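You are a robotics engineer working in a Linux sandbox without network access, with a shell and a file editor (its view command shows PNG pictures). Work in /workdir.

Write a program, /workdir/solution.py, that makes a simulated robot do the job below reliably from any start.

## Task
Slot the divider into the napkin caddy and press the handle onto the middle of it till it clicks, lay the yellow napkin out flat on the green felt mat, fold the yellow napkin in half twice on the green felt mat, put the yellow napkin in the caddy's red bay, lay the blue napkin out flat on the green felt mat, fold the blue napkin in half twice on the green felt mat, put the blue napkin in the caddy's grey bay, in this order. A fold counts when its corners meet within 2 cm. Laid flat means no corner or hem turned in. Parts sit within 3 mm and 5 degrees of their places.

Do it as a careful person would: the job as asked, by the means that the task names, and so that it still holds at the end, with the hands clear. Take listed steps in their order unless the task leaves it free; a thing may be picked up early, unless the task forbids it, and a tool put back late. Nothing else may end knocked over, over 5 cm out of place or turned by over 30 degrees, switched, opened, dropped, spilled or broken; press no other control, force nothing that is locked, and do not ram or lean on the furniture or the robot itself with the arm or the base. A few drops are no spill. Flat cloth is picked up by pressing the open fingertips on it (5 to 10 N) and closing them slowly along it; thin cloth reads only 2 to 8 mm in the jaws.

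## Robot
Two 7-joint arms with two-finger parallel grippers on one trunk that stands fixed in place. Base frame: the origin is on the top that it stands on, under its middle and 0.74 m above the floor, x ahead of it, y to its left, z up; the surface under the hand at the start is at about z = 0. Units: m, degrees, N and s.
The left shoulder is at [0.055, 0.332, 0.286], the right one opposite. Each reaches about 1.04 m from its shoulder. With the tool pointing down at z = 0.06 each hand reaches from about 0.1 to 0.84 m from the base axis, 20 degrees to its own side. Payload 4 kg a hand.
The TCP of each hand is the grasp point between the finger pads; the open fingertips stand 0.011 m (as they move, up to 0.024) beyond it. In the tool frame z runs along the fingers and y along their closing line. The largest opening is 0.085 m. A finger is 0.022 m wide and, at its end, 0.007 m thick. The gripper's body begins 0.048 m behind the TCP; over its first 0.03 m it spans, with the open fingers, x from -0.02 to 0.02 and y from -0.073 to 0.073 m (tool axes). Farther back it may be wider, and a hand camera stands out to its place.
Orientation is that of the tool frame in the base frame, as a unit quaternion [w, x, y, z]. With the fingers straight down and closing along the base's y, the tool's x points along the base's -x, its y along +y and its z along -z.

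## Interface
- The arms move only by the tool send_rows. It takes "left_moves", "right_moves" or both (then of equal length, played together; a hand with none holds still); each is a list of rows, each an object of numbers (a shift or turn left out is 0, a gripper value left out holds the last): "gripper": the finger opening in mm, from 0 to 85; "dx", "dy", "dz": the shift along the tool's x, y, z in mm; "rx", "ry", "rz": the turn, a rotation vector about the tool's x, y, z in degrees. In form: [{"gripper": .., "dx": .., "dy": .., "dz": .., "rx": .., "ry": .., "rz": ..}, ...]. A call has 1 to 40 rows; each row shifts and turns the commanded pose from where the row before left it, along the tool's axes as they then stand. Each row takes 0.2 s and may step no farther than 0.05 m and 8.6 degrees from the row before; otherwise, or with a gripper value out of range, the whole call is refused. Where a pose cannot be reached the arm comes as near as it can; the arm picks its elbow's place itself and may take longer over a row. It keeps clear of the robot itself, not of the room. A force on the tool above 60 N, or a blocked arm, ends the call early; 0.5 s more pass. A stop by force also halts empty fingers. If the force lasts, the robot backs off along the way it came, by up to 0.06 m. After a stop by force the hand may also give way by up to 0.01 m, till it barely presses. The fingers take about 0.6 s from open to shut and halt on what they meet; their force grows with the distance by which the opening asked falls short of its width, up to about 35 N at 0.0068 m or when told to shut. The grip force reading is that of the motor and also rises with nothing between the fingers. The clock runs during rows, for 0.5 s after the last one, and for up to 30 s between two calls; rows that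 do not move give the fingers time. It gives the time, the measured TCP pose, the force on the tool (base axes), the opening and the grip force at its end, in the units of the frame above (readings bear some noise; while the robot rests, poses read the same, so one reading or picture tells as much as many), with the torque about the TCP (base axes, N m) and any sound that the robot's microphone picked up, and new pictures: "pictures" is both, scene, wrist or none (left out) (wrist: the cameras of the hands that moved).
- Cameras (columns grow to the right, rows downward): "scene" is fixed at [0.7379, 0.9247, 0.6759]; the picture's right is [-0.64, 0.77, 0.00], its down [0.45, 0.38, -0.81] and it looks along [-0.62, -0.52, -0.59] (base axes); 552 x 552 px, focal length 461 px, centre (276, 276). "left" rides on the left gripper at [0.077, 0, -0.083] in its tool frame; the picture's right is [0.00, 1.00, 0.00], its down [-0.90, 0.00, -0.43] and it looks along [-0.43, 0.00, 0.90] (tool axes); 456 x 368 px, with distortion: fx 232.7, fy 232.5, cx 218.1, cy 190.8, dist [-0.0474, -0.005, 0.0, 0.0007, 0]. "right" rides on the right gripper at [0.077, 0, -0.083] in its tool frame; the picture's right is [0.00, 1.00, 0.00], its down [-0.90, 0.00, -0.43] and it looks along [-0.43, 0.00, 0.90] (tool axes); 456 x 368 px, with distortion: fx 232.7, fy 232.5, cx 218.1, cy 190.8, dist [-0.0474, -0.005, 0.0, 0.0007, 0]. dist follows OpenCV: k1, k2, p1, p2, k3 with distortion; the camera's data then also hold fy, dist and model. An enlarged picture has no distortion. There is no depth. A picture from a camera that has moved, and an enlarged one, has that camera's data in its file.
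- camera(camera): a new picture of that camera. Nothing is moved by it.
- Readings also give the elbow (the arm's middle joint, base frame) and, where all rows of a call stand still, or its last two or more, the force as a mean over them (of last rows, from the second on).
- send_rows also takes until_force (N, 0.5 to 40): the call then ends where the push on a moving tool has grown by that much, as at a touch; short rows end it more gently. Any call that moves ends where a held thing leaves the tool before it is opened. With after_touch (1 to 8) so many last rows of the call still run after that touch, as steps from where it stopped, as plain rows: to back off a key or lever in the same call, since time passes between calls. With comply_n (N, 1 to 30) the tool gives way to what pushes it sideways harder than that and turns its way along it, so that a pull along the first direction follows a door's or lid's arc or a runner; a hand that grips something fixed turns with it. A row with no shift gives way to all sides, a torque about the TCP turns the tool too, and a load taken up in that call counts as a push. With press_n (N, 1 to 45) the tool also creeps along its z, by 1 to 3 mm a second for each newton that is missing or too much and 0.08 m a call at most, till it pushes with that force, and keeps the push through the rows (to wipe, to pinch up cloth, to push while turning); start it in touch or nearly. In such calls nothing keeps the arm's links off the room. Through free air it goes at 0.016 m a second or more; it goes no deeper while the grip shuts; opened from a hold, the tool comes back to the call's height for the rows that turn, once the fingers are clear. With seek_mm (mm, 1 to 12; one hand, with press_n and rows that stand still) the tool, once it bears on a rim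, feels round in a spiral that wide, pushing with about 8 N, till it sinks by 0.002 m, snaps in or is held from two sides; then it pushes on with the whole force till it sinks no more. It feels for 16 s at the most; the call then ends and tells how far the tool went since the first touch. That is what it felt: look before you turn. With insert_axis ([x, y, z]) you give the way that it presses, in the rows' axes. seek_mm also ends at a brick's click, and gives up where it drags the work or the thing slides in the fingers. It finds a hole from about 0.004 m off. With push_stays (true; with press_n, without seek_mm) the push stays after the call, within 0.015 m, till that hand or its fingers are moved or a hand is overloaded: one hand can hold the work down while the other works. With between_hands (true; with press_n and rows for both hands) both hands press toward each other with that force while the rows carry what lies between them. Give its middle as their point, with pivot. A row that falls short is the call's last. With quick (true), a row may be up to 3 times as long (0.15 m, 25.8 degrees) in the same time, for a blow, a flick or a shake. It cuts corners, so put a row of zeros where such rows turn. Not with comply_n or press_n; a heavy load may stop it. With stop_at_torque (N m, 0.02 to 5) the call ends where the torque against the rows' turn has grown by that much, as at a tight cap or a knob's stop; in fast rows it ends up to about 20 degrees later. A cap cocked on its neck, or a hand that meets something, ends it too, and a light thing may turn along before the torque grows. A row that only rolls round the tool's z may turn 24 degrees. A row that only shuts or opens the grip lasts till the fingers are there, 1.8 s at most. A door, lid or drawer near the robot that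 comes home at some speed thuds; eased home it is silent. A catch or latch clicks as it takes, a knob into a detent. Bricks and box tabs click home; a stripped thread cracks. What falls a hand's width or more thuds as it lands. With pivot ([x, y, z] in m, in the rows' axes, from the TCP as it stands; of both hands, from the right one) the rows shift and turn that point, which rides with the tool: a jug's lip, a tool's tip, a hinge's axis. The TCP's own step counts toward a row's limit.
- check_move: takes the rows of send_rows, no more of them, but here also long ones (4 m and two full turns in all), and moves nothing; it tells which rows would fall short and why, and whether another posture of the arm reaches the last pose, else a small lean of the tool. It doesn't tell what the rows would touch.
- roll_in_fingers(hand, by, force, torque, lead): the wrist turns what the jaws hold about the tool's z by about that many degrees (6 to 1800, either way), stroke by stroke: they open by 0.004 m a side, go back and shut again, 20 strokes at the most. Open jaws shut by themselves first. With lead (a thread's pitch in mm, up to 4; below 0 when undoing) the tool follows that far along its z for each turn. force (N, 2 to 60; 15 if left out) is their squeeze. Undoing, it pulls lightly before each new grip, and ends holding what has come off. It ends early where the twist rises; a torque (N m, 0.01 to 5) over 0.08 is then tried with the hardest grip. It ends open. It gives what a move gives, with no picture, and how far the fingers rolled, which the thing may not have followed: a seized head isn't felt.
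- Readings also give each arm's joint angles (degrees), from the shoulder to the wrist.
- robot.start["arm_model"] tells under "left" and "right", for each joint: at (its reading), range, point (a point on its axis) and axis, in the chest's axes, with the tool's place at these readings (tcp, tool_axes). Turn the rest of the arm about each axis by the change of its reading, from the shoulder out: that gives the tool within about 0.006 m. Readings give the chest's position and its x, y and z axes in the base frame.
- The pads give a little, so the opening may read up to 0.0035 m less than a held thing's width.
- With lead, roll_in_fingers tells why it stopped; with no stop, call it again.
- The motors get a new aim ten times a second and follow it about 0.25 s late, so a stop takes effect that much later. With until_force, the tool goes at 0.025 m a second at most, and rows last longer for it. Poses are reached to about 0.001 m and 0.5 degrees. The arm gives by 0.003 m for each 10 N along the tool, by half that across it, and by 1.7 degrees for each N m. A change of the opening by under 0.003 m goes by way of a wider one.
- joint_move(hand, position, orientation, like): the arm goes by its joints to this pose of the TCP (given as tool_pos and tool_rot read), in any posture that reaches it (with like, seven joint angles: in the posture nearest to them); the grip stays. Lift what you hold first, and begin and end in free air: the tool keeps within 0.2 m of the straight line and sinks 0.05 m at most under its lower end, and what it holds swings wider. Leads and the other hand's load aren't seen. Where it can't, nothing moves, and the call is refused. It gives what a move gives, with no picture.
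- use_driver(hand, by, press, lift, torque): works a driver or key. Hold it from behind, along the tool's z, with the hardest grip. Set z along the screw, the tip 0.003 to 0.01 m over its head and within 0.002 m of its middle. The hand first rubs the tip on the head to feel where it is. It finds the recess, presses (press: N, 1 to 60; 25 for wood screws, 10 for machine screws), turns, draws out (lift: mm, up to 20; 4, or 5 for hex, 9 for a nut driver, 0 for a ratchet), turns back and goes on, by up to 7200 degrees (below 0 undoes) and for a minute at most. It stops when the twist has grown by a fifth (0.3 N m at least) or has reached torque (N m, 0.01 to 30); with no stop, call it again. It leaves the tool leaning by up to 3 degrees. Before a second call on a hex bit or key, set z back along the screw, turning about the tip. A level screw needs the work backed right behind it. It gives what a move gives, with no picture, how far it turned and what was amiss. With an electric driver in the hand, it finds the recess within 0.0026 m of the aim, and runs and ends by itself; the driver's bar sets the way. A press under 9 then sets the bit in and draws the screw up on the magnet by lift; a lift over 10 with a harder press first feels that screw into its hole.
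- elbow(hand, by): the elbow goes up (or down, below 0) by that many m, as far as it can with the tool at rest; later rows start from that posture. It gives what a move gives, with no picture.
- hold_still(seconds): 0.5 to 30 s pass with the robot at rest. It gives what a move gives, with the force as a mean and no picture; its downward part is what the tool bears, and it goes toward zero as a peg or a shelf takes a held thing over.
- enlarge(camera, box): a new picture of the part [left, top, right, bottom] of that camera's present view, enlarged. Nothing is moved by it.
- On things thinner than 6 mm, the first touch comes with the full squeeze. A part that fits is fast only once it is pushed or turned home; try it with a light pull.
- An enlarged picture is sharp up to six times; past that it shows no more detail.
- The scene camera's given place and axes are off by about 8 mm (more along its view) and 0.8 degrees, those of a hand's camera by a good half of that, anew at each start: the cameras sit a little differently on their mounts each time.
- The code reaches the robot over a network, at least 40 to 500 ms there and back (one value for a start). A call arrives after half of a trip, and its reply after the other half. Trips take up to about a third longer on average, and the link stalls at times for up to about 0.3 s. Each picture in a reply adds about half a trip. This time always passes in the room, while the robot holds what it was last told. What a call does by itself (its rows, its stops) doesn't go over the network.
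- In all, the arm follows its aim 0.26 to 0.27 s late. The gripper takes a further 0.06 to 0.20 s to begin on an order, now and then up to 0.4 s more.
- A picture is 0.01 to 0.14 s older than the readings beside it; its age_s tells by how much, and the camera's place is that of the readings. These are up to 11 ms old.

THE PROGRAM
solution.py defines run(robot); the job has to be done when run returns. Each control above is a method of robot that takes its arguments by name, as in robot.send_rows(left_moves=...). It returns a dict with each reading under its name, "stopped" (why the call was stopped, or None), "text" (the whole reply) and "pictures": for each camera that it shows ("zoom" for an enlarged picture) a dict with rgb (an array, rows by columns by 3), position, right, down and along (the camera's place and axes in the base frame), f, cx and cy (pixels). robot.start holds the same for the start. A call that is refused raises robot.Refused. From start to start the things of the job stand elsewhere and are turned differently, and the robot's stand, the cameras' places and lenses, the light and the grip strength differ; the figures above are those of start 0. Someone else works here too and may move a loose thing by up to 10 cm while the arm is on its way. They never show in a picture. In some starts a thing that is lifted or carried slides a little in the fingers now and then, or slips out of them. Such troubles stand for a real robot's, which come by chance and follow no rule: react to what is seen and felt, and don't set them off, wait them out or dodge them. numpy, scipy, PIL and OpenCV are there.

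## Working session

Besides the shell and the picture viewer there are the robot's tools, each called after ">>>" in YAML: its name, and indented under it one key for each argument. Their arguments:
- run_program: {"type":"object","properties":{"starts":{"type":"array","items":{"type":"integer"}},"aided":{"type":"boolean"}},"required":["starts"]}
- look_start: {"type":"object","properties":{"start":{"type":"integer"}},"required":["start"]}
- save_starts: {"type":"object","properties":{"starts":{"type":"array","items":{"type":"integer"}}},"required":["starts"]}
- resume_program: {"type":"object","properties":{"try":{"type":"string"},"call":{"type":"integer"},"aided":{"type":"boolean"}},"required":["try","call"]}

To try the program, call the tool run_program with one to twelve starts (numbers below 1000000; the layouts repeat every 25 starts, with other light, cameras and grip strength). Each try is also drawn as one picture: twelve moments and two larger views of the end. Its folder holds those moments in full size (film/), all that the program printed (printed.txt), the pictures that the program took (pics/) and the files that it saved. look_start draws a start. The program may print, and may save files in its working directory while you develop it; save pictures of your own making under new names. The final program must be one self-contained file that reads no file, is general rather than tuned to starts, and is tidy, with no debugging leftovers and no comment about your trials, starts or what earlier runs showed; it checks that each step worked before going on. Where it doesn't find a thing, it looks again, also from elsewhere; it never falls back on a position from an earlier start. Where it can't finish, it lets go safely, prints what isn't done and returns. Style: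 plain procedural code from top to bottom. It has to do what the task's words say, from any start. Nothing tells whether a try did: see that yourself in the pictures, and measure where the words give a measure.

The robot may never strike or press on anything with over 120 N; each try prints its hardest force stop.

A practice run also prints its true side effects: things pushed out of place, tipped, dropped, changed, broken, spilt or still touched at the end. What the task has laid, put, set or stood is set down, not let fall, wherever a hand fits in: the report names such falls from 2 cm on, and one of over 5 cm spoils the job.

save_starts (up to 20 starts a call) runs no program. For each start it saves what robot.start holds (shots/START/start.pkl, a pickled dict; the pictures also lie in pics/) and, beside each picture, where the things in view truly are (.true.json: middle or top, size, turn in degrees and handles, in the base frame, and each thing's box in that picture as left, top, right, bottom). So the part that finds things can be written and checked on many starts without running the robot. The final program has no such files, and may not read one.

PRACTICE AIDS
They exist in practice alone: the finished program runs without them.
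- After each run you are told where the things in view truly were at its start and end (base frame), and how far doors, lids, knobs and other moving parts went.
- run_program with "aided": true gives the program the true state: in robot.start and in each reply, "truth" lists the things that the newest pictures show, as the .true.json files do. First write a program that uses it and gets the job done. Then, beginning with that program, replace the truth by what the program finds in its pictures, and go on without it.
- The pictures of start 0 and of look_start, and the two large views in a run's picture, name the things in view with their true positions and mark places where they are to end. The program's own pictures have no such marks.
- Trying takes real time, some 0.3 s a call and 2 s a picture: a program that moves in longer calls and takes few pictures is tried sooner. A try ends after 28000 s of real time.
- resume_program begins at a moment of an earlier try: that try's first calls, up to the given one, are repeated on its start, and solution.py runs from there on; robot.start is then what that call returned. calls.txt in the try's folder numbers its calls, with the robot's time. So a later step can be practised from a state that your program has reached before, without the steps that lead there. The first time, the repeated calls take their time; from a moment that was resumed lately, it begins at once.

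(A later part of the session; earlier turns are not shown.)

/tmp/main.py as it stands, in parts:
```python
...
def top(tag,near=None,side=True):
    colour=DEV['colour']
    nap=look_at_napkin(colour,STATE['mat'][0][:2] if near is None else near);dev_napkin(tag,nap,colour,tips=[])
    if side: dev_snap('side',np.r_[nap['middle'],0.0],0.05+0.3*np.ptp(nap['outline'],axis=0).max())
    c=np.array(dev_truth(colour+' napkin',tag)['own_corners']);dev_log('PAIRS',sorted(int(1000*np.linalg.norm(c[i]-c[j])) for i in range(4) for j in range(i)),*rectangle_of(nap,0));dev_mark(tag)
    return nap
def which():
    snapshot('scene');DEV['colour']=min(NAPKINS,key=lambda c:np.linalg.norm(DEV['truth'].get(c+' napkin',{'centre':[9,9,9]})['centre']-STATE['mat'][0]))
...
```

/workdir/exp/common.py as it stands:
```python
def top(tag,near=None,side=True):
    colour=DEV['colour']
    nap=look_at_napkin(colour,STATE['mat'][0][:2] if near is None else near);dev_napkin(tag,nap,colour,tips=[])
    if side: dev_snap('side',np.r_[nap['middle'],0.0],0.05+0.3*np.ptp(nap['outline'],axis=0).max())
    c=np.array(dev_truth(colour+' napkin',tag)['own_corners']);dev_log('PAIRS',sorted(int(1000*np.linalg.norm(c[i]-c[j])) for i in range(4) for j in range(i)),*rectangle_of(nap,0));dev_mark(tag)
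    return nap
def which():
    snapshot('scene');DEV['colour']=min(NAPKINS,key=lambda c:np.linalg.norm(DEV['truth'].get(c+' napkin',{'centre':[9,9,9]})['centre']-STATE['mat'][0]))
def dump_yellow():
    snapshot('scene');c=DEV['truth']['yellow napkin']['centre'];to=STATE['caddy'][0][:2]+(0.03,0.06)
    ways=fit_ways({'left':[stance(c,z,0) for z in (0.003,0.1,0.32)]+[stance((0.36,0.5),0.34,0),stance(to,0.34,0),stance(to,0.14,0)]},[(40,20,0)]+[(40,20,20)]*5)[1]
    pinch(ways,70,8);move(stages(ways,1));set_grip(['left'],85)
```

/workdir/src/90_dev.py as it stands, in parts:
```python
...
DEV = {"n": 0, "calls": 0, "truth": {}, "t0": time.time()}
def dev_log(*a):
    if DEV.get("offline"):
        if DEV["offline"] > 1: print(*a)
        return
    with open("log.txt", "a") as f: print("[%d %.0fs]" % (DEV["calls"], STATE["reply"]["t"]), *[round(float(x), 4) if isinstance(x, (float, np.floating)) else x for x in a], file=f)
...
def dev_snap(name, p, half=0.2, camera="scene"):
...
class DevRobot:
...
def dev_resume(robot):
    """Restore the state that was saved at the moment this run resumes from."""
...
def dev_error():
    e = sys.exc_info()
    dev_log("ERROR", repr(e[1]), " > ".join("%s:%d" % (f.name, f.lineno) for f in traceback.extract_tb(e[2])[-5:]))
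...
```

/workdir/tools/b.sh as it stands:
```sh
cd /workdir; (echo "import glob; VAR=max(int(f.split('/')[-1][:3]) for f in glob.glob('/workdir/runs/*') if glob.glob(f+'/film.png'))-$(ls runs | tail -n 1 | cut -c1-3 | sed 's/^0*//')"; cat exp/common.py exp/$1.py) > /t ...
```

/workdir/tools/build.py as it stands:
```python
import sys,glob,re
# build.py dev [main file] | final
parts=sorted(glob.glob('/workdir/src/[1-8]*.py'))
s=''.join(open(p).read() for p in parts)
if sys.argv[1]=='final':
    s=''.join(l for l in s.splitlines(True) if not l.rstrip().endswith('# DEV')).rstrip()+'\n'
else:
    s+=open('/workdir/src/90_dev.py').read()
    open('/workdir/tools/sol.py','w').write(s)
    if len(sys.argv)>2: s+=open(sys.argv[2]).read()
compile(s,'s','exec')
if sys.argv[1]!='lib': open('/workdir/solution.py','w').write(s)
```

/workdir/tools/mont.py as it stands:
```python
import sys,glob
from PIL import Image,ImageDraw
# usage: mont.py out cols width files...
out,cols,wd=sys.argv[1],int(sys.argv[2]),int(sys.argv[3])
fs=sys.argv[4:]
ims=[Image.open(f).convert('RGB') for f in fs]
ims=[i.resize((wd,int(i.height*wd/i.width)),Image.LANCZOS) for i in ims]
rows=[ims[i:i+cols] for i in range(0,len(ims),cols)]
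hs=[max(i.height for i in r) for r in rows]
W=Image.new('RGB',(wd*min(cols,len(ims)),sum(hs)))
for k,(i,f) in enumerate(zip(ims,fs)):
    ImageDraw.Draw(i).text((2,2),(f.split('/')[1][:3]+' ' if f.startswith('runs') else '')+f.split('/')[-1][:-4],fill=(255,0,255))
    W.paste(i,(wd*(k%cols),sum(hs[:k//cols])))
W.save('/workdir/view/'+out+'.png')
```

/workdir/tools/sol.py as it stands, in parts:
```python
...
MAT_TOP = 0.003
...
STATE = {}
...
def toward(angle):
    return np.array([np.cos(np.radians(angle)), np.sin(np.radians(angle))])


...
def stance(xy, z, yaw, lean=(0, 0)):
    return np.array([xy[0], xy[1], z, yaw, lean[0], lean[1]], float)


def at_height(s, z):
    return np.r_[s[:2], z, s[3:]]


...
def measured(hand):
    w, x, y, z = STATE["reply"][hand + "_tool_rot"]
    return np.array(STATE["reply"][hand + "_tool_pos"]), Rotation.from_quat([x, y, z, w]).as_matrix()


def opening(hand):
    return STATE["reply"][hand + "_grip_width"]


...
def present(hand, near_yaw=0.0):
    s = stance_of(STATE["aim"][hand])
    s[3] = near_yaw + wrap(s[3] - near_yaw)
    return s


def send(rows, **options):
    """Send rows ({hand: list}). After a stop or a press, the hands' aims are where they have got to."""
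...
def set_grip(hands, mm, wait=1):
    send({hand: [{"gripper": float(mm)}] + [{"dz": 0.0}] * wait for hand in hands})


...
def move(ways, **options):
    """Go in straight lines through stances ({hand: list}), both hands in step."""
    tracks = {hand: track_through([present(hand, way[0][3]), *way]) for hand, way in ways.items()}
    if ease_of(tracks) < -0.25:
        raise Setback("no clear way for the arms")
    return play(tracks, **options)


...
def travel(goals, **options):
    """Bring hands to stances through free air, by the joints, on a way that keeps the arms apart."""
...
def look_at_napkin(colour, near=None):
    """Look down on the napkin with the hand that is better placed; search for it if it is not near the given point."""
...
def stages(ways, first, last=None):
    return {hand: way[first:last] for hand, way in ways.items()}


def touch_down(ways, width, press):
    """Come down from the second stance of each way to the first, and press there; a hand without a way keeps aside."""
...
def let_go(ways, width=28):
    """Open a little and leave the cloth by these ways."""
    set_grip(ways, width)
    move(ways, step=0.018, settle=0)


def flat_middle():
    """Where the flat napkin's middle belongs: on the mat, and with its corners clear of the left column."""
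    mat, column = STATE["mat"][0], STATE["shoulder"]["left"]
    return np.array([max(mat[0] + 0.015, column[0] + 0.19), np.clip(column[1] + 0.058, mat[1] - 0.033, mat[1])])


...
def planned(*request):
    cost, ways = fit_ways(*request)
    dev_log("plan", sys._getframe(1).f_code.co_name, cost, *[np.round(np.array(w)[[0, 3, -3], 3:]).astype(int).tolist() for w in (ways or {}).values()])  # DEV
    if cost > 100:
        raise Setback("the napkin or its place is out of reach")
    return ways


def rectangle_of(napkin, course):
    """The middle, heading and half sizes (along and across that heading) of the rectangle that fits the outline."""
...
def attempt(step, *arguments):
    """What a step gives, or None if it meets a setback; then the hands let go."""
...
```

View /workdir/view/a.png

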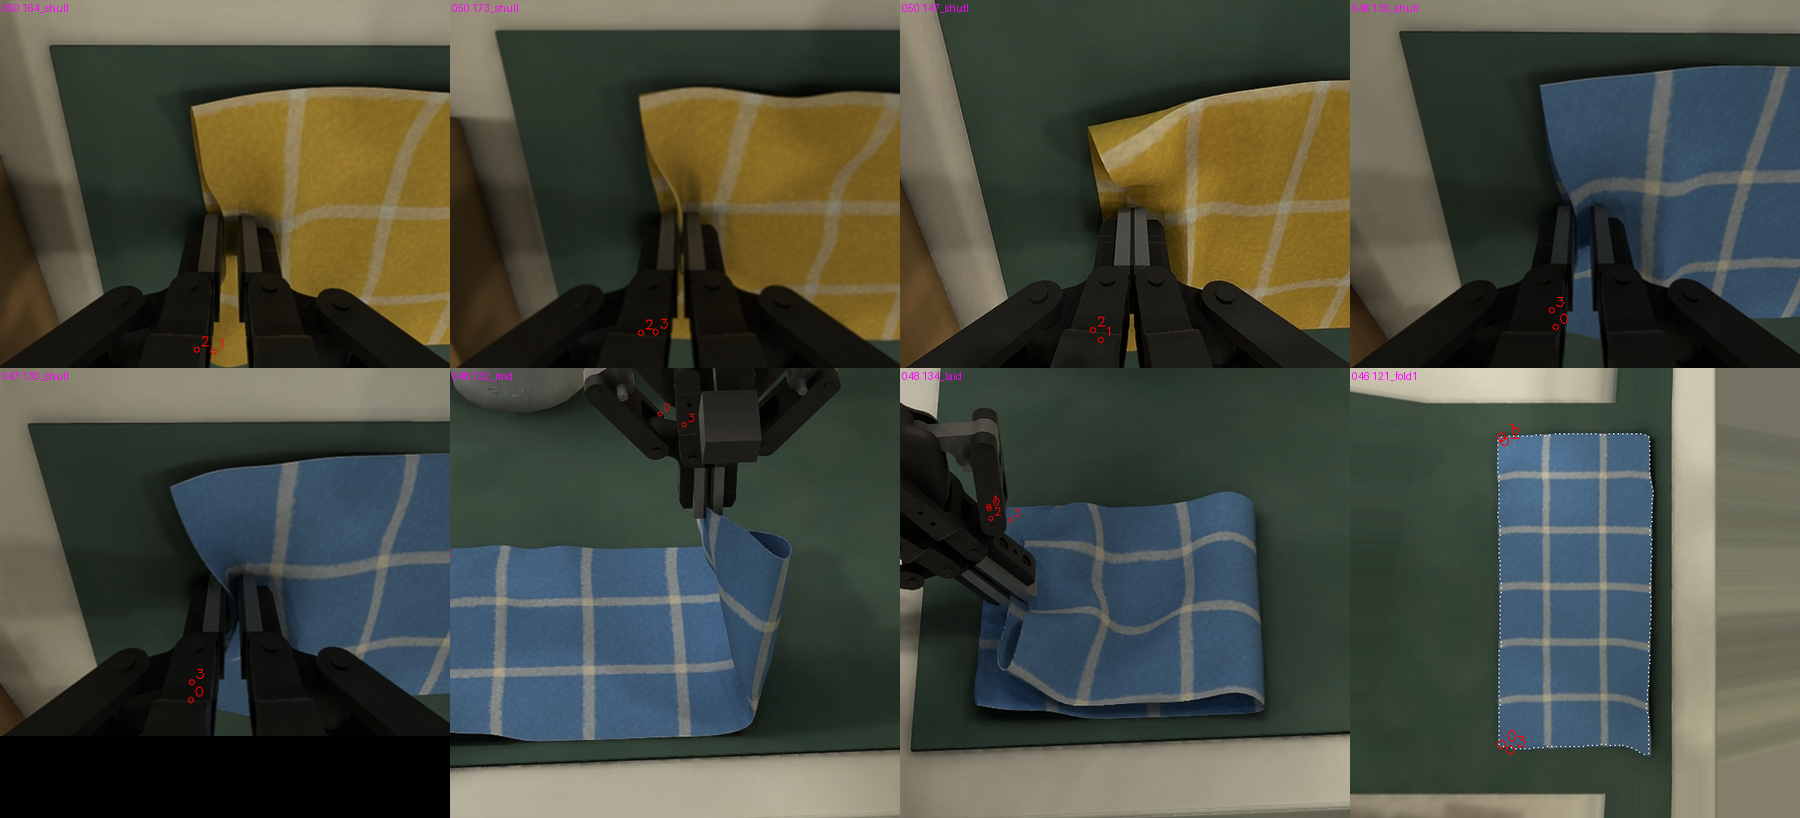

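```bash
cd /workdir; grep -h "pinch>touch_down \|slide>touch_down " runs/050_start408/calls.log | cut -c1-170 | head -12
cat > exp/g1.py <<'EOF'
def grasp(tag,w0=33,beyond=5,lean=3,lean1=None,press=6,anchor=1,pre=0,roll=0,n=7,free=0):
    nap=look_at_napkin(DEV['colour'],flat_middle()+(0.05,0));middle,course,half=rectangle_of(nap,90);out=toward(course);side=toward(course-90)
    line=middle+0.012*side;o=nap['outline'];o=o[np.abs((o-line)@side)<0.012];edge=line+((o-line)@out).max()*out
    at=edge+(beyond-w0/2)/1000*out
    ways={'left':[stance(at,z,course-90,-lean*out+roll*side) for z in (MAT_TOP,0.07)]}
    touch_down(ways,w0,press);z0=measured('left')[0][2]
    inw=STATE['aim']['left'][1].T@np.r_[-out,0]
    if pre:
        send({'left':[dict(zip(('dx','dy','dz'),(inw*pre/5).tolist()))]*5},press_n=press);dev_snap(tag+'pre',np.r_[edge-0.02*out,0.02],0.06)
    rx=0 if lean1 is None else (lean1-lean)/n*-np.sign(inw[1])
    rows=[dict(zip(('gripper','dx','dy','dz','rx'),(float(mm),*(inw*anchor*(w0/2-3)/n).tolist(),float(rx)))) for mm in np.linspace(w0,0,n+1)[1:]]
    send({'left':rows+[{'dz':0.0}]*3},press_n=press,**({'pivot':[0,0,0.023]} if rx else {}));w1=opening('left');z1=measured('left')[0][2]
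    here=present('left');up=stance(here[:2]-0.02*out,0.06,course-90,-10*out)
    try: move({'left':[up]},step=0.015)
    except Setback: dev_error()
    dev_snap(tag,np.r_[edge-0.03*out,0.03],0.075)
    dev_log('RES',tag,'z',z0,z1,'w',w1,opening('left'))
    move({'left':[at_height(here,0.008)+np.r_[0.004*out,0,0,0,0]]},step=0.015,settle=0);let_go({'left':[at_height(here,0.07)+np.r_[0.02*out,0,0,0,0]]},50)
def run(robot):
    robot=DevRobot(robot);dev_resume(robot);which()
    V=dict(l7=dict(lean=7),l12=dict(lean=12),p15=dict(lean=4,press=15),w60=dict(w0=60,lean=3.5,press=8,anchor=0.3),plain15=dict(w0=44,beyond=-8,lean=0,press=15,anchor=0.1),
           roll=dict(lean=5,roll=-15,press=8),w85=dict(w0=85,pre=22,anchor=-0.6))
    for k,v in V.items():
        try: grasp(k,**v)
        except Exception: dev_error();attempt(clear_hands)
EOF
tools/b.sh g1
```

```text
87 188.2 trail>pinch>touch_down [3] {'press_n': 6} L 290.3,218.0,27.1 w44.4 F-0.4,-0.4,5.0 j33/-11  
98 221.6 spread_by_pair>pinch>touch_down [3] {'press_n': 6} L 304.7,500.0,26.1 w44.3 F2.0,-0.3,3.3 j34/-7 R 285.1,254.5,26.0 w45.0 F-0.3,-1.7,5.6 j59/-8  
99 222.8 spread_by_pair>pinch>touch_down [3] {'press_n': 6} L 304.7,500.0,26.0 w44.3 F0.1,0.9,4.9 j34/-7 R 285.1,254.5,26.0 w45.0 F-0.5,-1.5,5.5 j59/-8  
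112 261.2 spread_by_pair>pinch>touch_down [3] {'press_n': 6} L 371.1,410.7,25.9 w44.0 F-0.4,-0.9,5.0 j34/-11 R 275.8,205.7,25.8 w44.5 F-0.9,-2.1,6.7 j53/-5  
125 296.4 smooth>slide>touch_down [3] {'press_n': 3.5} L 226.8,494.3,29.3 w0.0 F-0.2,-0.1,5.8 j31/-7 R 228.5,259.7,28.2 w0.2 F-0.2,-2.2,4.9 j57/6  
133 314.3 first_fold>pinch>touch_down [3] {'press_n': 6} L 285.5,475.3,26.2 w50.5 F-0.3,1.4,1.6 j33/-10 R 258.2,242.4,25.1 w50.5 F0.3,0.5,3.6 j57/-14  
134 315.5 first_fold>pinch>touch_down [3] {'press_n': 6} L 285.6,475.4,25.9 w50.5 F-0.9,-0.2,5.3 j33/-10 R 258.3,242.5,25.0 w50.5 F0.3,-0.5,5.9 j57/-14  
177 403.6 trail>pinch>touch_down [3] {'press_n': 6} L 372.6,251.8,27.1 w44.9 F-0.3,0.6,5.2 j38/-20  
188 436.8 trail>pinch>touch_down [3] {'press_n': 6} L 288.9,338.0,27.9 w45.0 F-0.7,0.7,5.4 j34/-15  
199 464.8 spread_by_pair>pinch>touch_down [3] {'press_n': 6} L 319.2,487.9,27.3 w44.1 F-0.3,-0.5,4.8 j34/-11 R 288.4,264.1,25.7 w44.9 F-1.2,-3.4,5.9 j61/-15  
212 500.6 spread_by_pair>pinch>touch_down [3] {'press_n': 6} L 339.7,377.6,26.1 w43.9 F-1.0,-0.3,2.7 j35/-19 R 167.2,239.1,27.2 w44.6 F0.9,0.8,6.5 j67/-13  
213 501.9 spread_by_pair>pinch>touch_down [3] {'press_n': 6} L 339.7,377.6,26.0 w43.9 F-1.1,-1.0,6.1 j35/-18 R 167.2,239.1,27.2 w44.6 F0.9,-0.1,7.2 j67/-13  
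20:33:59
```

>>> resume_program:
  try: "050_start408"
  call: 142
  aided: true

```text
start 408: the program ran to its end; ended at 491 s after 89 calls; force stops 0; side effects: none; picture: runs/051_start408/film.png
truly, at the start (base frame, m): napkin caddy middle [0.253, 0.674, 0.02], turned 91.0 degrees; caddy divider middle [0.168, 0.672, 0.044], turned 91.0 degrees; caddy handle middle [0.343, 0.676, 0.017], turned 101.0 degrees; yellow napkin middle [0.348, 0.108, 0.014], its own corners [[0.34, 0.005, 0.001], [0.413, 0.085, 0.001], [0.273, 0.205, 0.011], [0.293, 0.067, 0.001]], 35% lying open; green felt mat top [0.25, 0.375, 0.003], turned 90.0 degrees; caddy's red bay top [0.344, 0.676, 0.006], turned 91.0 degrees; blue napkin middle [0.126, 0.089, 0.016], its own corners [[0.138, 0.056, 0.001], [0.039, 0.107, 0.007], [0.041, 0.185, 0.016], [0.238, 0.124, 0.001]], 38% lying open; caddy's grey bay top [0.162, 0.672, 0.006], turned 91.0 degrees; teal sock middle [0.27, -0.11, 0.004], its own corners (two of the hem, then the upper outer ends) [[0.413, -0.142, 0.005], [0.276, -0.044, 0.005], [0.119, -0.122, 0.006], [0.147, -0.172, 0.007]], the middle of its top edge [0.299, -0.114, 0.001], 100% lying open; teal sock middle [0.27, -0.215, 0.004], its own corners (two of the hem, then the upper outer ends) [[0.413, -0.247, 0.005], [0.276, -0.149, 0.005], [0.119, -0.227, 0.006], [0.147, -0.277, 0.007]], the middle of its top edge [0.299, -0.219, 0.001], 100% lying open
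truly, at the end (base frame, m): napkin caddy middle [0.253, 0.674, 0.02], turned 91.0 degrees; caddy divider middle [0.253, 0.675, 0.041], turned 91.0 degrees; caddy handle middle [0.253, 0.675, 0.077], turned -89.0 degrees; yellow napkin middle [0.337, 0.399, 0.015], its own corners [[0.289, 0.268, 0.004], [0.313, 0.443, 0.005], [0.28, 0.439, 0.006], [0.285, 0.312, 0.008]], 30% lying open; green felt mat top [0.25, 0.375, 0.003], turned 90.0 degrees; caddy's red bay top [0.343, 0.676, 0.006], turned 91.0 degrees; blue napkin middle [0.126, 0.089, 0.016], its own corners [[0.138, 0.056, 0.001], [0.039, 0.107, 0.007], [0.041, 0.185, 0.016], [0.24, 0.128, 0.001]], 38% lying open; caddy's grey bay top [0.162, 0.672, 0.006], turned 91.0 degrees; teal sock middle [0.27, -0.11, 0.004], its own corners (two of the hem, then the upper outer ends) [[0.413, -0.142, 0.005], [0.276, -0.044, 0.005], [0.119, -0.122, 0.006], [0.147, -0.172, 0.007]], the middle of its top edge [0.299, -0.114, 0.001], 100% lying open; teal sock middle [0.27, -0.215, 0.004], its own corners (two of the hem, then the upper outer ends) [[0.413, -0.247, 0.005], [0.276, -0.149, 0.005], [0.119, -0.227, 0.006], [0.147, -0.277, 0.007]], the middle of its top edge [0.299, -0.219, 0.001], 100% lying open
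```

```bash
cd /workdir; cat tools/last.sh; tools/last.sh 4 450 'RES|ERR'
```

```text
cd /workdir; date +%T; R=$(ls -d runs/* | tail -n 1); grep -E "${3:-pinch \[|stopped|reach}" $R/calls.log | cut -c1-190; sed 's/yellow napkin //;s/blue napkin //' $R/log.txt | grep -v RESUMED | cut -c1-190; rm -f view/a.png; python3 tools/mont.py a ${1:-5} ${2:-340} $R/d/*.png
20:52:56
[152 351s] RES l7 z 0.0284 0.0282 w 0.0001 0.0
[164 371s] RES l12 z 0.0299 0.0278 w 0.0001 0.0001
[176 392s] RES p15 z 0.0266 0.0284 w 0.0089 0.0022
[188 412s] RES w60 z 0.0233 0.0289 w 0.0039 0.0039
[200 439s] RES plain15 z 0.0267 0.0294 w 0.0076 0.0024
[212 460s] RES roll z 0.0301 0.0304 w 0.0034 0.0034
[228 485s] RES w85 z 0.0158 0.0283 w 0.0087 0.007
```

View /workdir/view/a.png

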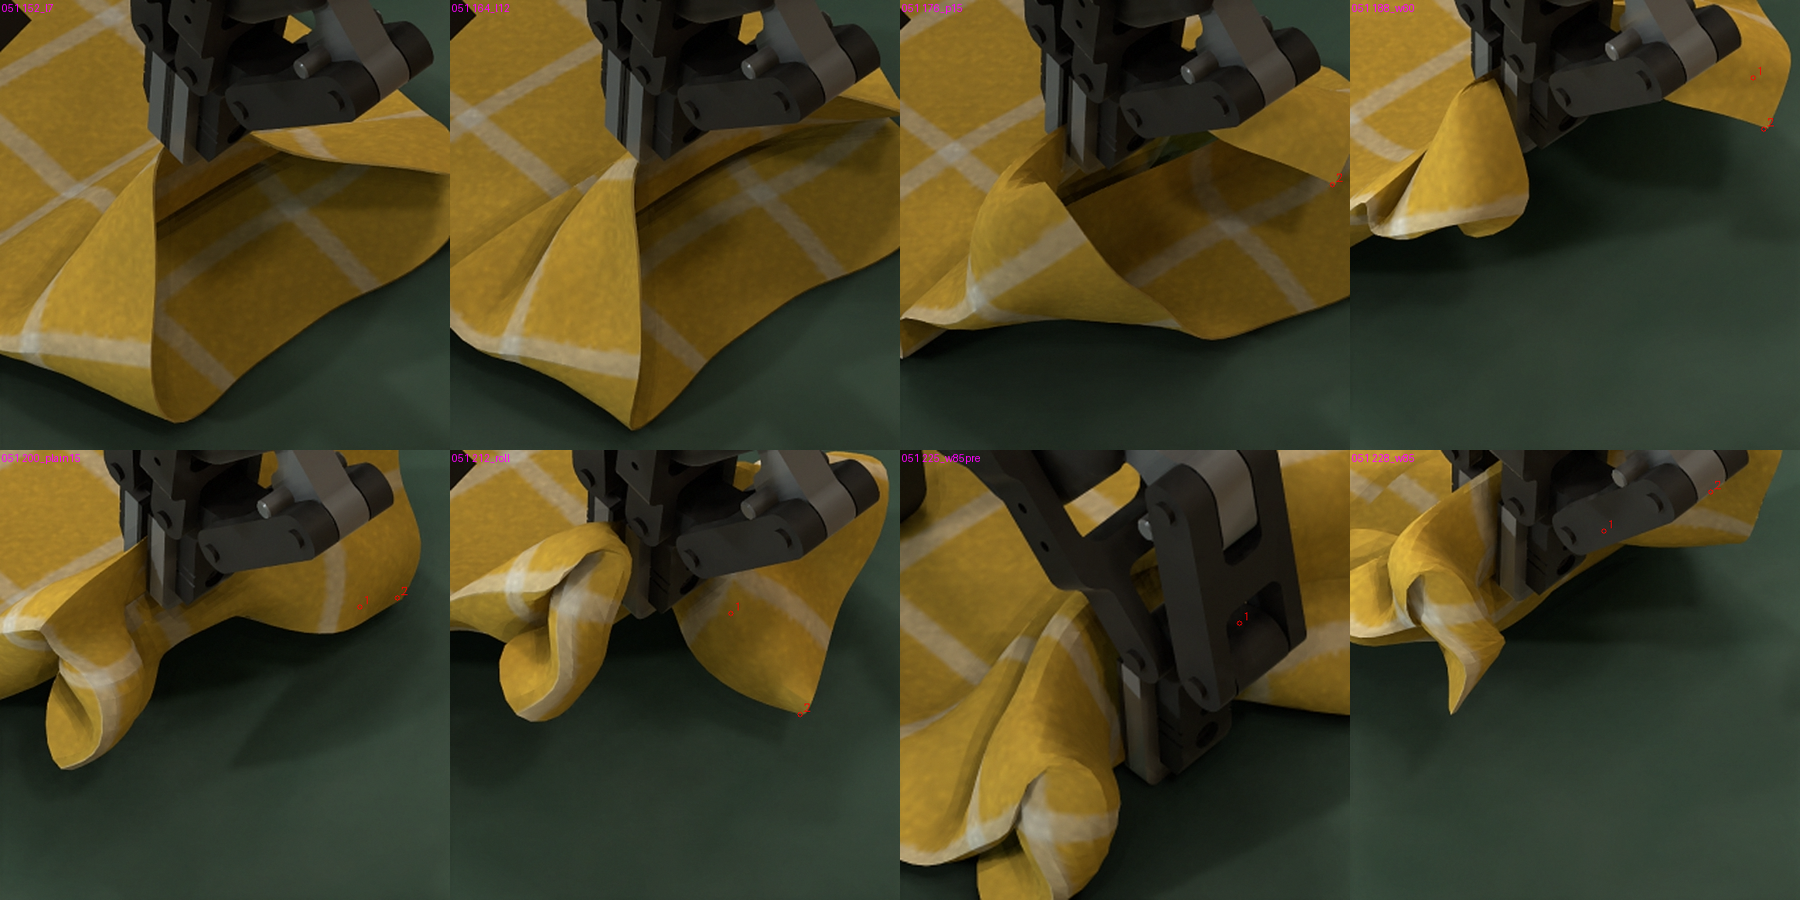

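```bash
cd /workdir; python3 tools/mont.py a 6 310 runs/049_start312/d/*.png runs/048_start312/d/*.png; grep -h "PAIRS\|fold2 blue" runs/049_start312/log.txt runs/048_start312/log.txt; cat exp/old_fold.py | head -70
```

```text
[141 326s] TRUTH fold2 blue napkin [[0.278, 0.283, 0.007], [0.235, 0.281, 0.008], [0.237, 0.285, 0.004], [0.252, 0.29, 0.021]] 0.27 0.034 [0.302, 0.347, 0.008]
[141 326s] PAIRS [5, 23, 23, 30, 41, 43] [0.2997 0.3489] 0.122 [0.0676 0.0702]
[141 327s] TRUTH fold2 blue napkin [[0.238, 0.285, 0.008], [0.234, 0.285, 0.008], [0.238, 0.286, 0.004], [0.245, 0.293, 0.009]] 0.27 0.021 [0.301, 0.35, 0.007]
[141 327s] PAIRS [3, 4, 5, 10, 11, 13] [0.3006 0.3512] -0.8097 [0.0672 0.07  ]
# ---------------------------------------------------------------- folding

# How a napkin that hangs by its middle line is laid down: the fingertips' way from where its hems end up, and their height.
FOLDING_ARC = [(-0.069, 0.125), (-0.009, 0.107), (0.041, 0.082), (0.081, 0.045), (0.107, 0.014), (0.137, 0.014), (0.137, 0.07)]


def rectangle_of(napkin, course):
    """The middle, heading and half sizes (along and across that heading) of the rectangle that fits the outline."""
    line = napkin["outline"][::2]
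    middle, _, angle = cv2.minAreaRect((line * 1000).astype(np.float32))
    middle, course = np.array(middle) / 1000, course + wrap(angle - course, 90)

    def misses(x):
        return (np.abs((line - x[:2]) @ turn("z", 500 * x[2])[:2, :2]) - x[3:]).max(1)

    half = np.abs((line - middle) @ turn("z", course)[:2, :2]).max(0)
    x = least_squares(misses, np.r_[middle, course / 500, half], loss="soft_l1", f_scale=0.002).x
    return x[:2], 500 * x[2], x[3:]


def first_fold(square):
    """Lift the flat napkin by its middle line, turn it, and lay it down doubled, with the fold toward -y."""
    middle, line = square.mean(0), 90 + wrap(heading(square[1] - square[0]), 90)
    mat = STATE["mat"][0]
    hem = np.array([min(mat[0] + 0.053, 0.29), mat[1] - 0.005])
    wanted = {}
    for hand, reach in (("left", SIDE / 2 - 0.018), ("right", 0.03 - SIDE / 2)):
        places = [(middle, MAT_TOP, line), (middle, 0.07, line), (middle, 0.145, line), ((middle + hem) / 2 + (0.01, 0.035), 0.145, line / 2)]
        places += [(hem - (0, ahead), z, 0) for ahead, z in FOLDING_ARC]
        wanted[hand] = [stance(xy + reach * (0.985 if i else 1) * toward(yaw), z, yaw) for i, (xy, z, yaw) in enumerate(places)]
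    cost, ways = fit_ways(wanted, [(0, 15, 0), (5, 15, 10)] + [(10, 20, 20)] * 5 + [(8, 20, 15), (5, 20, 10), (8, 20, 10), (8, 20, 15)])
    dev_log("fold1", cost, *[np.round(np.array(w)[[0, 4, 8], 3:]).astype(int).tolist() for w in ways.values()])  # DEV
    pinch(ways, 50)
    move(stages(ways, 1, 5), step=0.02)
    dev_snap("hang", np.r_[hem + (0, 0.07), 0.08], 0.17); dev_truth(DEV["colour"] + " napkin", "hang")  # DEV
    check_hold(HANDS)
    move(stages(ways, 5, -2), step=0.015)
    check_hold(HANDS)
    let_go(stages(ways, -2))
    return hem - (0, 0.066)


def second_fold(middle, line):
    """Raise a ridge across the doubled napkin from its fold, take that ridge's other end too, and lay it down toward +x."""
    across, mat = toward(line), STATE["mat"][0]
    hem = np.array([mat[0] + 0.042, 0.39])
    hanging = [(middle, 0.07, line, 0), (middle, 0.13, line, 0)] + [(hem + (ahead, 0), z, 90, pitch) for ahead, z, pitch in DEV.get("arc", (
        (-0.06, 0.118, 0), (0, 0.098, 0), (0.045, 0.075, 10), (0.08, 0.045, 20), (0.1, 0.022, 30), (0.135, 0.022, 30), (0.15, 0.07, 30)))]
    wanted = {"right": [stance(middle - reach * across, z, line, lean * across) for reach, z, lean in (
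                  (0.05, MAT_TOP, 12), (0.06, 0.07, 12), (0.044, 0.04, 25), (0.044, 0.04, 25))],
              "left": [stance(middle + 0.09 * across, 0.07, line, -25 * across)] * 3 + [stance(middle + 0.055 * across, 0.01, line, -25 * across)]}
    for hand, sign, lean in (("left", 1, -14), ("right", -1, 36)):
        wanted[hand] += [stance(xy + (0.005 + sign * 0.051) * toward(yaw), z, yaw, lean * toward(yaw) - (pitch, 0)) for xy, z, yaw, pitch in hanging]
    cost, ways = fit_ways(wanted, [(0, 4, 0), (0, 8, 0), (0, 5, 0), (0, 5, 0), (5, 5, 5), (5, 5, 8)] + [(5, 8, 15)] * 7)
    dev_log("fold2", cost, *[np.round(np.array(w)[[0, 3, 6, 10], 3:]).astype(int).tolist() for w in ways.values()])  # DEV
    pinch({"right": ways["right"]}, 80, 7)
    move({"right": ways["right"][2:3]}, step=0.01)
    travel({"left": ways["left"][2]}, grip=66, settle=0)
    dev_snap("ridge", np.r_[middle + 0.03 * across, 0.02], 0.09, "left")  # DEV
    move({"left": ways["left"][3:4]}, step=0.02)
    send({"left": [{"gripper": float(mm)} for mm in range(55, -1, -11)] + [{"dz": 0.0}] * 2})
    dev_snap("shut", np.r_[middle, 0.02], 0.11); dev_truth(DEV["colour"] + " napkin", "shut")  # DEV
    check_hold(HANDS)
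    move(stages(ways, 4, 7), step=0.02)
    dev_snap("hang", np.r_[hem - (0.06, 0), 0.07], 0.11); dev_truth(DEV["colour"] + " napkin", "hang")  # DEV
    check_hold(HANDS)
    move(stages(ways, 7, -2), step=0.015)
    dev_snap("laid", np.r_[hem + (0.07, 0), 0.02], 0.11); dev_truth(DEV["colour"] + " napkin", "laid")  # DEV
    check_hold(HANDS)
    let_go(stages(ways, -2))
```

View /workdir/view/a.png

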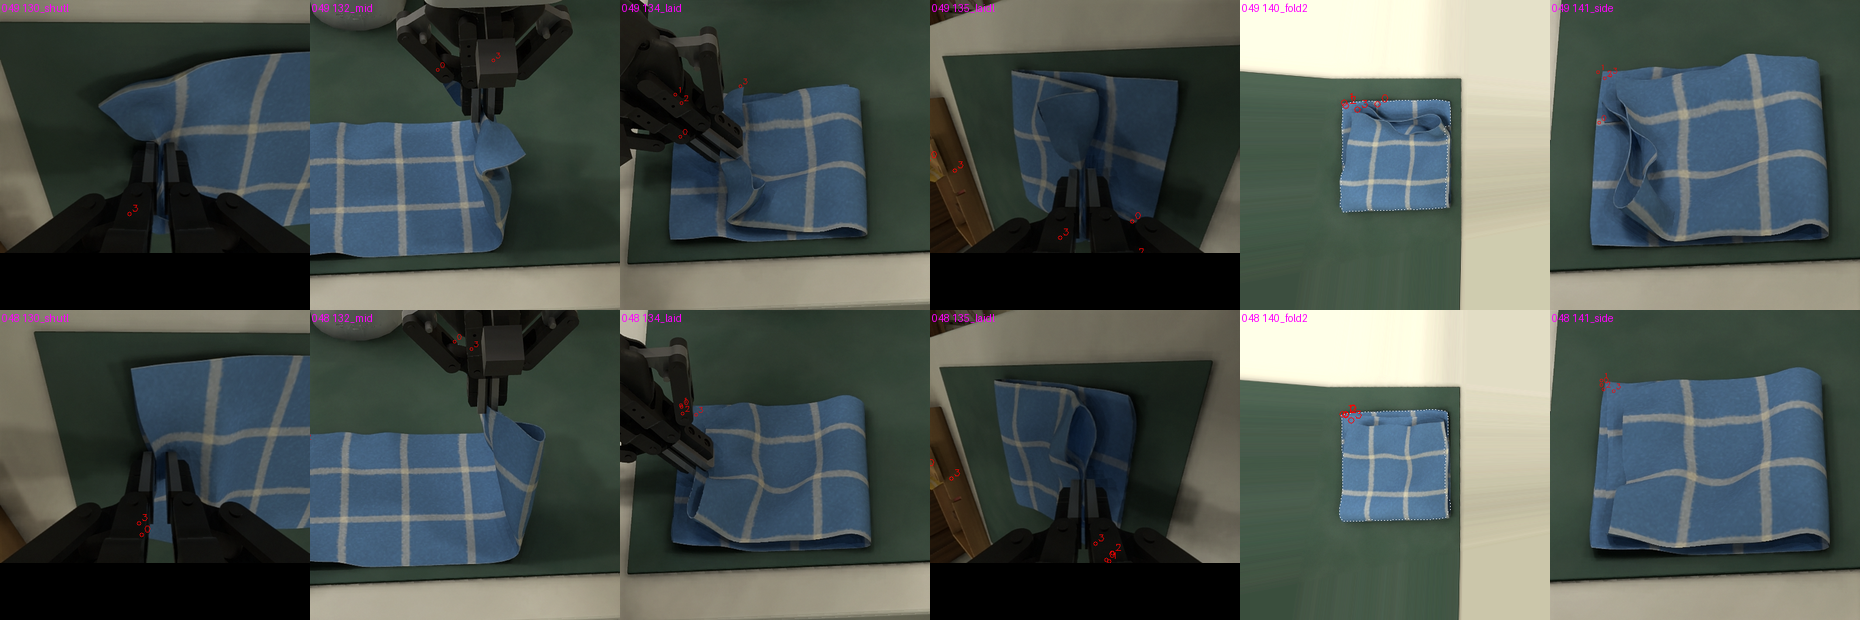

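```bash
cd /workdir; cat > exp/g2.py <<'EOF'
def fold2(nap,depth=0.052,off=0.0,lean=3.5,anchor=1,press=8):
    middle,course,half=rectangle_of(nap,90);out=toward(course);side=toward(course-90)
    line=middle+off*side;edge=line+half[0]*out;w0=1000*depth+5;n=8
    at=edge+(5-w0/2)/1000*out;arm=half[0]-depth
    arc=[(0.75*arm,0.45*arm,-15),(0.1*arm,0.9*arm,-5),(-0.55*arm,0.75*arm,15),(0.009-arm,0.04,30),(0.001-arm,0.022,40),(-0.05-arm,0.024,40),(-0.06-arm,0.07,40)]
    ways={'left':[stance(at,z,course-90,-lean*out) for z in (MAT_TOP,0.07)]+[stance(line+s*out,z,course-90,p*out) for s,z,p in arc]}
    touch_down(ways,w0,press)
    inw=STATE['aim']['left'][1].T@np.r_[-out,0]
    rows=[dict(zip(('gripper','dx','dy','dz'),(float(mm),*(inw*anchor*(w0/2-3)/n).tolist()))) for mm in np.linspace(w0,0,n+1)[1:]]
    send({'left':rows+[{'dz':0.0}]*3},press_n=press);dev_snap('shut',np.r_[edge-0.03*out,0.02],0.08)
    move(stages(ways,2,-2),step=0.015);dev_snap('laid',np.r_[middle-0.06*out,0.02],0.1);dev_log('W',opening('left'))
    let_go(stages(ways,-2))
    nap=top('fold2',middle-0.07*out)
    far=middle-half[0]*out
    way=[stance(far+s*out,z,course) for s,z in ((0.075,0.07),(0.075,0.013),(-0.01,0.013),(-0.02,0.07))]
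    ways=planned({'left':way},[(0,5,0)]*4);travel({'left':ways['left'][0]},grip=55);move(stages(ways,1),step=0.012)
    top('swept',middle-0.07*out)
def run(robot):
    robot=DevRobot(robot);dev_resume(robot);which()
    v=[dict(),dict(off=-0.022,depth=0.046)][VAR];dev_log('VAR',v)
    try: fold2(look_at_napkin(DEV['colour'],flat_middle()+(0.05,0)),**v)
    except Exception: dev_error()
EOF
tools/b.sh g2; cat tools/multi.sh
```

```text
20:54:49
# multi.sh N cols width [log regex] : last N runs
cd /workdir; date +%T; F=""; for R in $(ls -d runs/* | tail -n $1); do echo "== $R"; sed 's/yellow napkin //;s/blue napkin //' $R/log.txt | grep -E "${4:-PAIRS|ERROR|VAR}" | cut -c1-190; F="$F $(ls $R/d/*.png | grep -E "${5:-.}")"; done; python3 tools/mont.py a $2 $3 $F
```

>>> resume_program:
  try: "050_start408"
  call: 142
  aided: true

```text
start 408: the program ran to its end; ended at 355 s after 12 calls; force stops 0; side effects: yellow napkin is still touched; picture: runs/052_start408/film.png
truly, at the start (base frame, m): napkin caddy middle [0.253, 0.674, 0.02], turned 91.0 degrees; caddy divider middle [0.168, 0.672, 0.044], turned 91.0 degrees; caddy handle middle [0.343, 0.676, 0.017], turned 101.0 degrees; yellow napkin middle [0.348, 0.108, 0.014], its own corners [[0.34, 0.005, 0.001], [0.413, 0.085, 0.001], [0.273, 0.205, 0.011], [0.293, 0.067, 0.001]], 35% lying open; green felt mat top [0.25, 0.375, 0.003], turned 90.0 degrees; caddy's red bay top [0.344, 0.676, 0.006], turned 91.0 degrees; blue napkin middle [0.126, 0.089, 0.016], its own corners [[0.138, 0.056, 0.001], [0.039, 0.107, 0.007], [0.041, 0.185, 0.016], [0.238, 0.124, 0.001]], 38% lying open; caddy's grey bay top [0.162, 0.672, 0.006], turned 91.0 degrees; teal sock middle [0.27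, -0.11, 0.004], its own corners (two of the hem, then the upper outer ends) [[0.413, -0.142, 0.005], [0.276, -0.044, 0.005], [0.119, -0.122, 0.006], [0.147, -0.172, 0.007]], the middle of its top edge [0.299, -0.114, 0.001], 100% lying open; teal sock middle [0.27, -0.215, 0.004], its own corners (two of the hem, then the upper outer ends) [[0.413, -0.247, 0.005], [0.276, -0.149, 0.005], [0.119, -0.227, 0.006], [0.147, -0.277, 0.007]], the middle of its top edge [0.299, -0.219, 0.001], 100% lying open
truly, at the end (base frame, m): napkin caddy middle [0.253, 0.674, 0.02], turned 91.0 degrees; caddy divider middle [0.253, 0.675, 0.041], turned 91.0 degrees; caddy handle middle [0.253, 0.675, 0.077], turned -89.0 degrees; yellow napkin middle [0.327, 0.3, 0.009], its own corners [[0.261, 0.229, 0.004], [0.266, 0.269, 0.034], [0.264, 0.268, 0.032], [0.262, 0.237, 0.009]], 26% lying open; green felt mat top [0.25, 0.375, 0.003], turned 90.0 degrees; caddy's red bay top [0.343, 0.676, 0.006], turned 91.0 degrees; blue napkin middle [0.126, 0.089, 0.016], its own corners [[0.138, 0.056, 0.001], [0.039, 0.107, 0.007], [0.041, 0.185, 0.016], [0.24, 0.128, 0.001]], 38% lying open; caddy's grey bay top [0.162, 0.672, 0.006], turned 91.0 degrees; teal sock middle [0.27, -0.11, 0.004], its own corners (two of the hem, then the upper outer ends) [[0.413, -0.142, 0.005], [0.276, -0.044, 0.005], [0.119, -0.122, 0.006], [0.147, -0.172, 0.007]], the middle of its top edge [0.299, -0.114, 0.001], 100% lying open; teal sock middle [0.27, -0.215, 0.004], its own corners (two of the hem, then the upper outer ends) [[0.413, -0.247, 0.005], [0.276, -0.149, 0.005], [0.119, -0.227, 0.006], [0.147, -0.277, 0.007]], the middle of its top edge [0.299, -0.219, 0.001], 100% lying open
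```

>>> resume_program:
  try: "050_start408"
  call: 142
  aided: true

```text
start 408: the program ran to its end; ended at 355 s after 12 calls; force stops 0; side effects: yellow napkin is still touched; picture: runs/053_start408/film.png
truly, at the start (base frame, m): napkin caddy middle [0.253, 0.674, 0.02], turned 91.0 degrees; caddy divider middle [0.168, 0.672, 0.044], turned 91.0 degrees; caddy handle middle [0.343, 0.676, 0.017], turned 101.0 degrees; yellow napkin middle [0.348, 0.108, 0.014], its own corners [[0.34, 0.005, 0.001], [0.413, 0.085, 0.001], [0.273, 0.205, 0.011], [0.293, 0.067, 0.001]], 35% lying open; green felt mat top [0.25, 0.375, 0.003], turned 90.0 degrees; caddy's red bay top [0.344, 0.676, 0.006], turned 91.0 degrees; blue napkin middle [0.126, 0.089, 0.016], its own corners [[0.138, 0.056, 0.001], [0.039, 0.107, 0.007], [0.041, 0.185, 0.016], [0.238, 0.124, 0.001]], 38% lying open; caddy's grey bay top [0.162, 0.672, 0.006], turned 91.0 degrees; teal sock middle [0.27, -0.11, 0.004], its own corners (two of the hem, then the upper outer ends) [[0.413, -0.142, 0.005], [0.276, -0.044, 0.005], [0.119, -0.122, 0.006], [0.147, -0.172, 0.007]], the middle of its top edge [0.299, -0.114, 0.001], 100% lying open; teal sock middle [0.27, -0.215, 0.004], its own corners (two of the hem, then the upper outer ends) [[0.413, -0.247, 0.005], [0.276, -0.149, 0.005], [0.119, -0.227, 0.006], [0.147, -0.277, 0.007]], the middle of its top edge [0.299, -0.219, 0.001], 100% lying open
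truly, at the end (base frame, m): napkin caddy middle [0.253, 0.674, 0.02], turned 91.0 degrees; caddy divider middle [0.253, 0.675, 0.041], turned 91.0 degrees; caddy handle middle [0.253, 0.675, 0.077], turned -89.0 degrees; yellow napkin middle [0.326, 0.301, 0.009], its own corners [[0.261, 0.229, 0.004], [0.281, 0.287, 0.038], [0.266, 0.275, 0.03], [0.262, 0.237, 0.009]], 26% lying open; green felt mat top [0.25, 0.375, 0.003], turned 90.0 degrees; caddy's red bay top [0.343, 0.676, 0.006], turned 91.0 degrees; blue napkin middle [0.126, 0.089, 0.016], its own corners [[0.138, 0.056, 0.001], [0.039, 0.107, 0.007], [0.041, 0.185, 0.016], [0.24, 0.128, 0.001]], 38% lying open; caddy's grey bay top [0.162, 0.672, 0.006], turned 91.0 degrees; teal sock middle [0.27, -0.11, 0.004], its own corners (two of the hem, then the upper outer ends) [[0.413, -0.142, 0.005], [0.276, -0.044, 0.005], [0.119, -0.122, 0.006], [0.147, -0.172, 0.007]], the middle of its top edge [0.299, -0.114, 0.001], 100% lying open; teal sock middle [0.27, -0.215, 0.004], its own corners (two of the hem, then the upper outer ends) [[0.413, -0.247, 0.005], [0.276, -0.149, 0.005], [0.119, -0.227, 0.006], [0.147, -0.277, 0.007]], the middle of its top edge [0.299, -0.219, 0.001], 100% lying open
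```

```bash
cd /workdir; tools/multi.sh 2 6 310 'PAIRS|ERR|W '
```

```text
20:57:51
== runs/052_start408
[153 353s] W 0.0035
[154 355s] ERROR Setback('no clear way for the arms') run:1736 > fold2:1727 > let_go:1177 > move:267
== runs/053_start408
[153 354s] W 0.0026
[154 355s] ERROR Setback('no clear way for the arms') run:1736 > fold2:1727 > let_go:1177 > move:267
```

View /workdir/view/a.png

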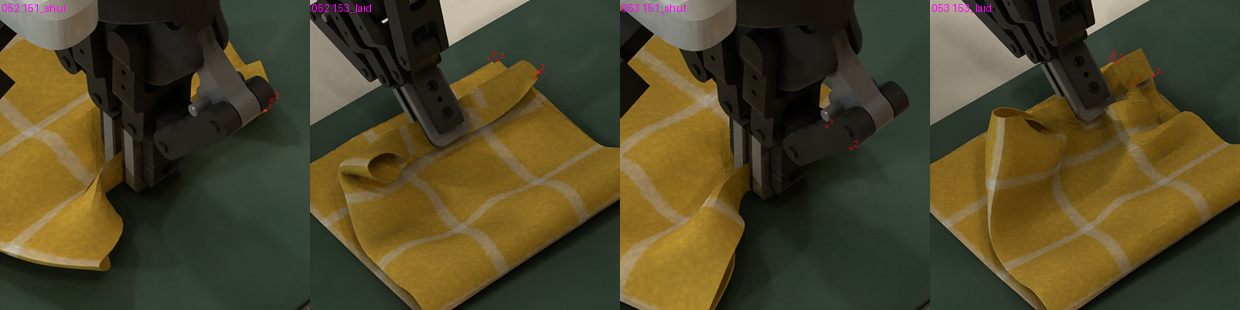

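```bash
cd /workdir; python3 - <<'EOF'
s=open('exp/g2.py').read()
s=s.replace("press=8):","press=8,pitch=40,wide=28):")
s=s.replace("(0.009-arm,0.04,30),(0.001-arm,0.022,40),(-0.05-arm,0.024,40),(-0.06-arm,0.07,40)]","(0.009-arm,0.04,0.75*pitch),(0.001-arm,0.022,pitch),(-0.07-arm,0.02,pitch/2),(-0.075-arm,0.07,pitch/2)]")
s=s.replace("    touch_down(ways,w0,press)","    ways=planned(ways,[(0,5,0),(5,10,5)]+[(0,6,8)]*7)\n    touch_down(ways,w0,press)")
s=s.replace("let_go(stages(ways,-2))","set_grip(ways,wide);dev_snap('open',np.r_[middle-0.08*out,0.02],0.09);move(stages(ways,-2),step=0.015)")
s=s.replace("dev_snap('shut',np.r_[edge-0.03*out,0.02],0.08)","").replace("dev_snap('laid',np.r_[middle-0.06*out,0.02],0.1);","")
s=s.replace("dict(off=-0.022,depth=0.046)","dict(pitch=10,wide=50)")
open('exp/g2.py','w').write(s)
EOF
tools/b.sh g2
```

```text
20:58:06
```

>>> resume_program:
  try: "050_start408"
  call: 142
  aided: true

```text
start 408: the program ran to its end; ended at 376 s after 22 calls; force stops 0; side effects: none; picture: runs/054_start408/film.png
truly, at the start (base frame, m): napkin caddy middle [0.253, 0.674, 0.02], turned 91.0 degrees; caddy divider middle [0.168, 0.672, 0.044], turned 91.0 degrees; caddy handle middle [0.343, 0.676, 0.017], turned 101.0 degrees; yellow napkin middle [0.348, 0.108, 0.014], its own corners [[0.34, 0.005, 0.001], [0.413, 0.085, 0.001], [0.273, 0.205, 0.011], [0.293, 0.067, 0.001]], 35% lying open; green felt mat top [0.25, 0.375, 0.003], turned 90.0 degrees; caddy's red bay top [0.344, 0.676, 0.006], turned 91.0 degrees; blue napkin middle [0.126, 0.089, 0.016], its own corners [[0.138, 0.056, 0.001], [0.039, 0.107, 0.007], [0.041, 0.185, 0.016], [0.238, 0.124, 0.001]], 38% lying open; caddy's grey bay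 top [0.162, 0.672, 0.006], turned 91.0 degrees; teal sock middle [0.27, -0.11, 0.004], its own corners (two of the hem, then the upper outer ends) [[0.413, -0.142, 0.005], [0.276, -0.044, 0.005], [0.119, -0.122, 0.006], [0.147, -0.172, 0.007]], the middle of its top edge [0.299, -0.114, 0.001], 100% lying open; teal sock middle [0.27, -0.215, 0.004], its own corners (two of the hem, then the upper outer ends) [[0.413, -0.247, 0.005], [0.276, -0.149, 0.005], [0.119, -0.227, 0.006], [0.147, -0.277, 0.007]], the middle of its top edge [0.299, -0.219, 0.001], 100% lying open
truly, at the end (base frame, m): napkin caddy middle [0.253, 0.674, 0.02], turned 91.0 degrees; caddy divider middle [0.253, 0.675, 0.041], turned 91.0 degrees; caddy handle middle [0.253, 0.675, 0.077], turned -89.0 degrees; yellow napkin middle [0.327, 0.297, 0.007], its own corners [[0.261, 0.229, 0.004], [0.261, 0.247, 0.007], [0.265, 0.234, 0.017], [0.262, 0.237, 0.01]], 26% lying open; green felt mat top [0.25, 0.375, 0.003], turned 90.0 degrees; caddy's red bay top [0.343, 0.676, 0.006], turned 91.0 degrees; blue napkin middle [0.126, 0.089, 0.016], its own corners [[0.138, 0.056, 0.001], [0.039, 0.107, 0.007], [0.041, 0.185, 0.016], [0.24, 0.128, 0.001]], 38% lying open; caddy's grey bay top [0.162, 0.672, 0.006], turned 91.0 degrees; teal sock middle [0.27, -0.11, 0.004], its own corners (two of the hem, then the upper outer ends) [[0.413, -0.142, 0.005], [0.276, -0.044, 0.005], [0.119, -0.122, 0.006], [0.147, -0.172, 0.007]], the middle of its top edge [0.299, -0.114, 0.001], 100% lying open; teal sock middle [0.27, -0.215, 0.004], its own corners (two of the hem, then the upper outer ends) [[0.413, -0.247, 0.005], [0.276, -0.149, 0.005], [0.119, -0.227, 0.006], [0.147, -0.277, 0.007]], the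 middle of its top edge [0.299, -0.219, 0.001], 100% lying open
```

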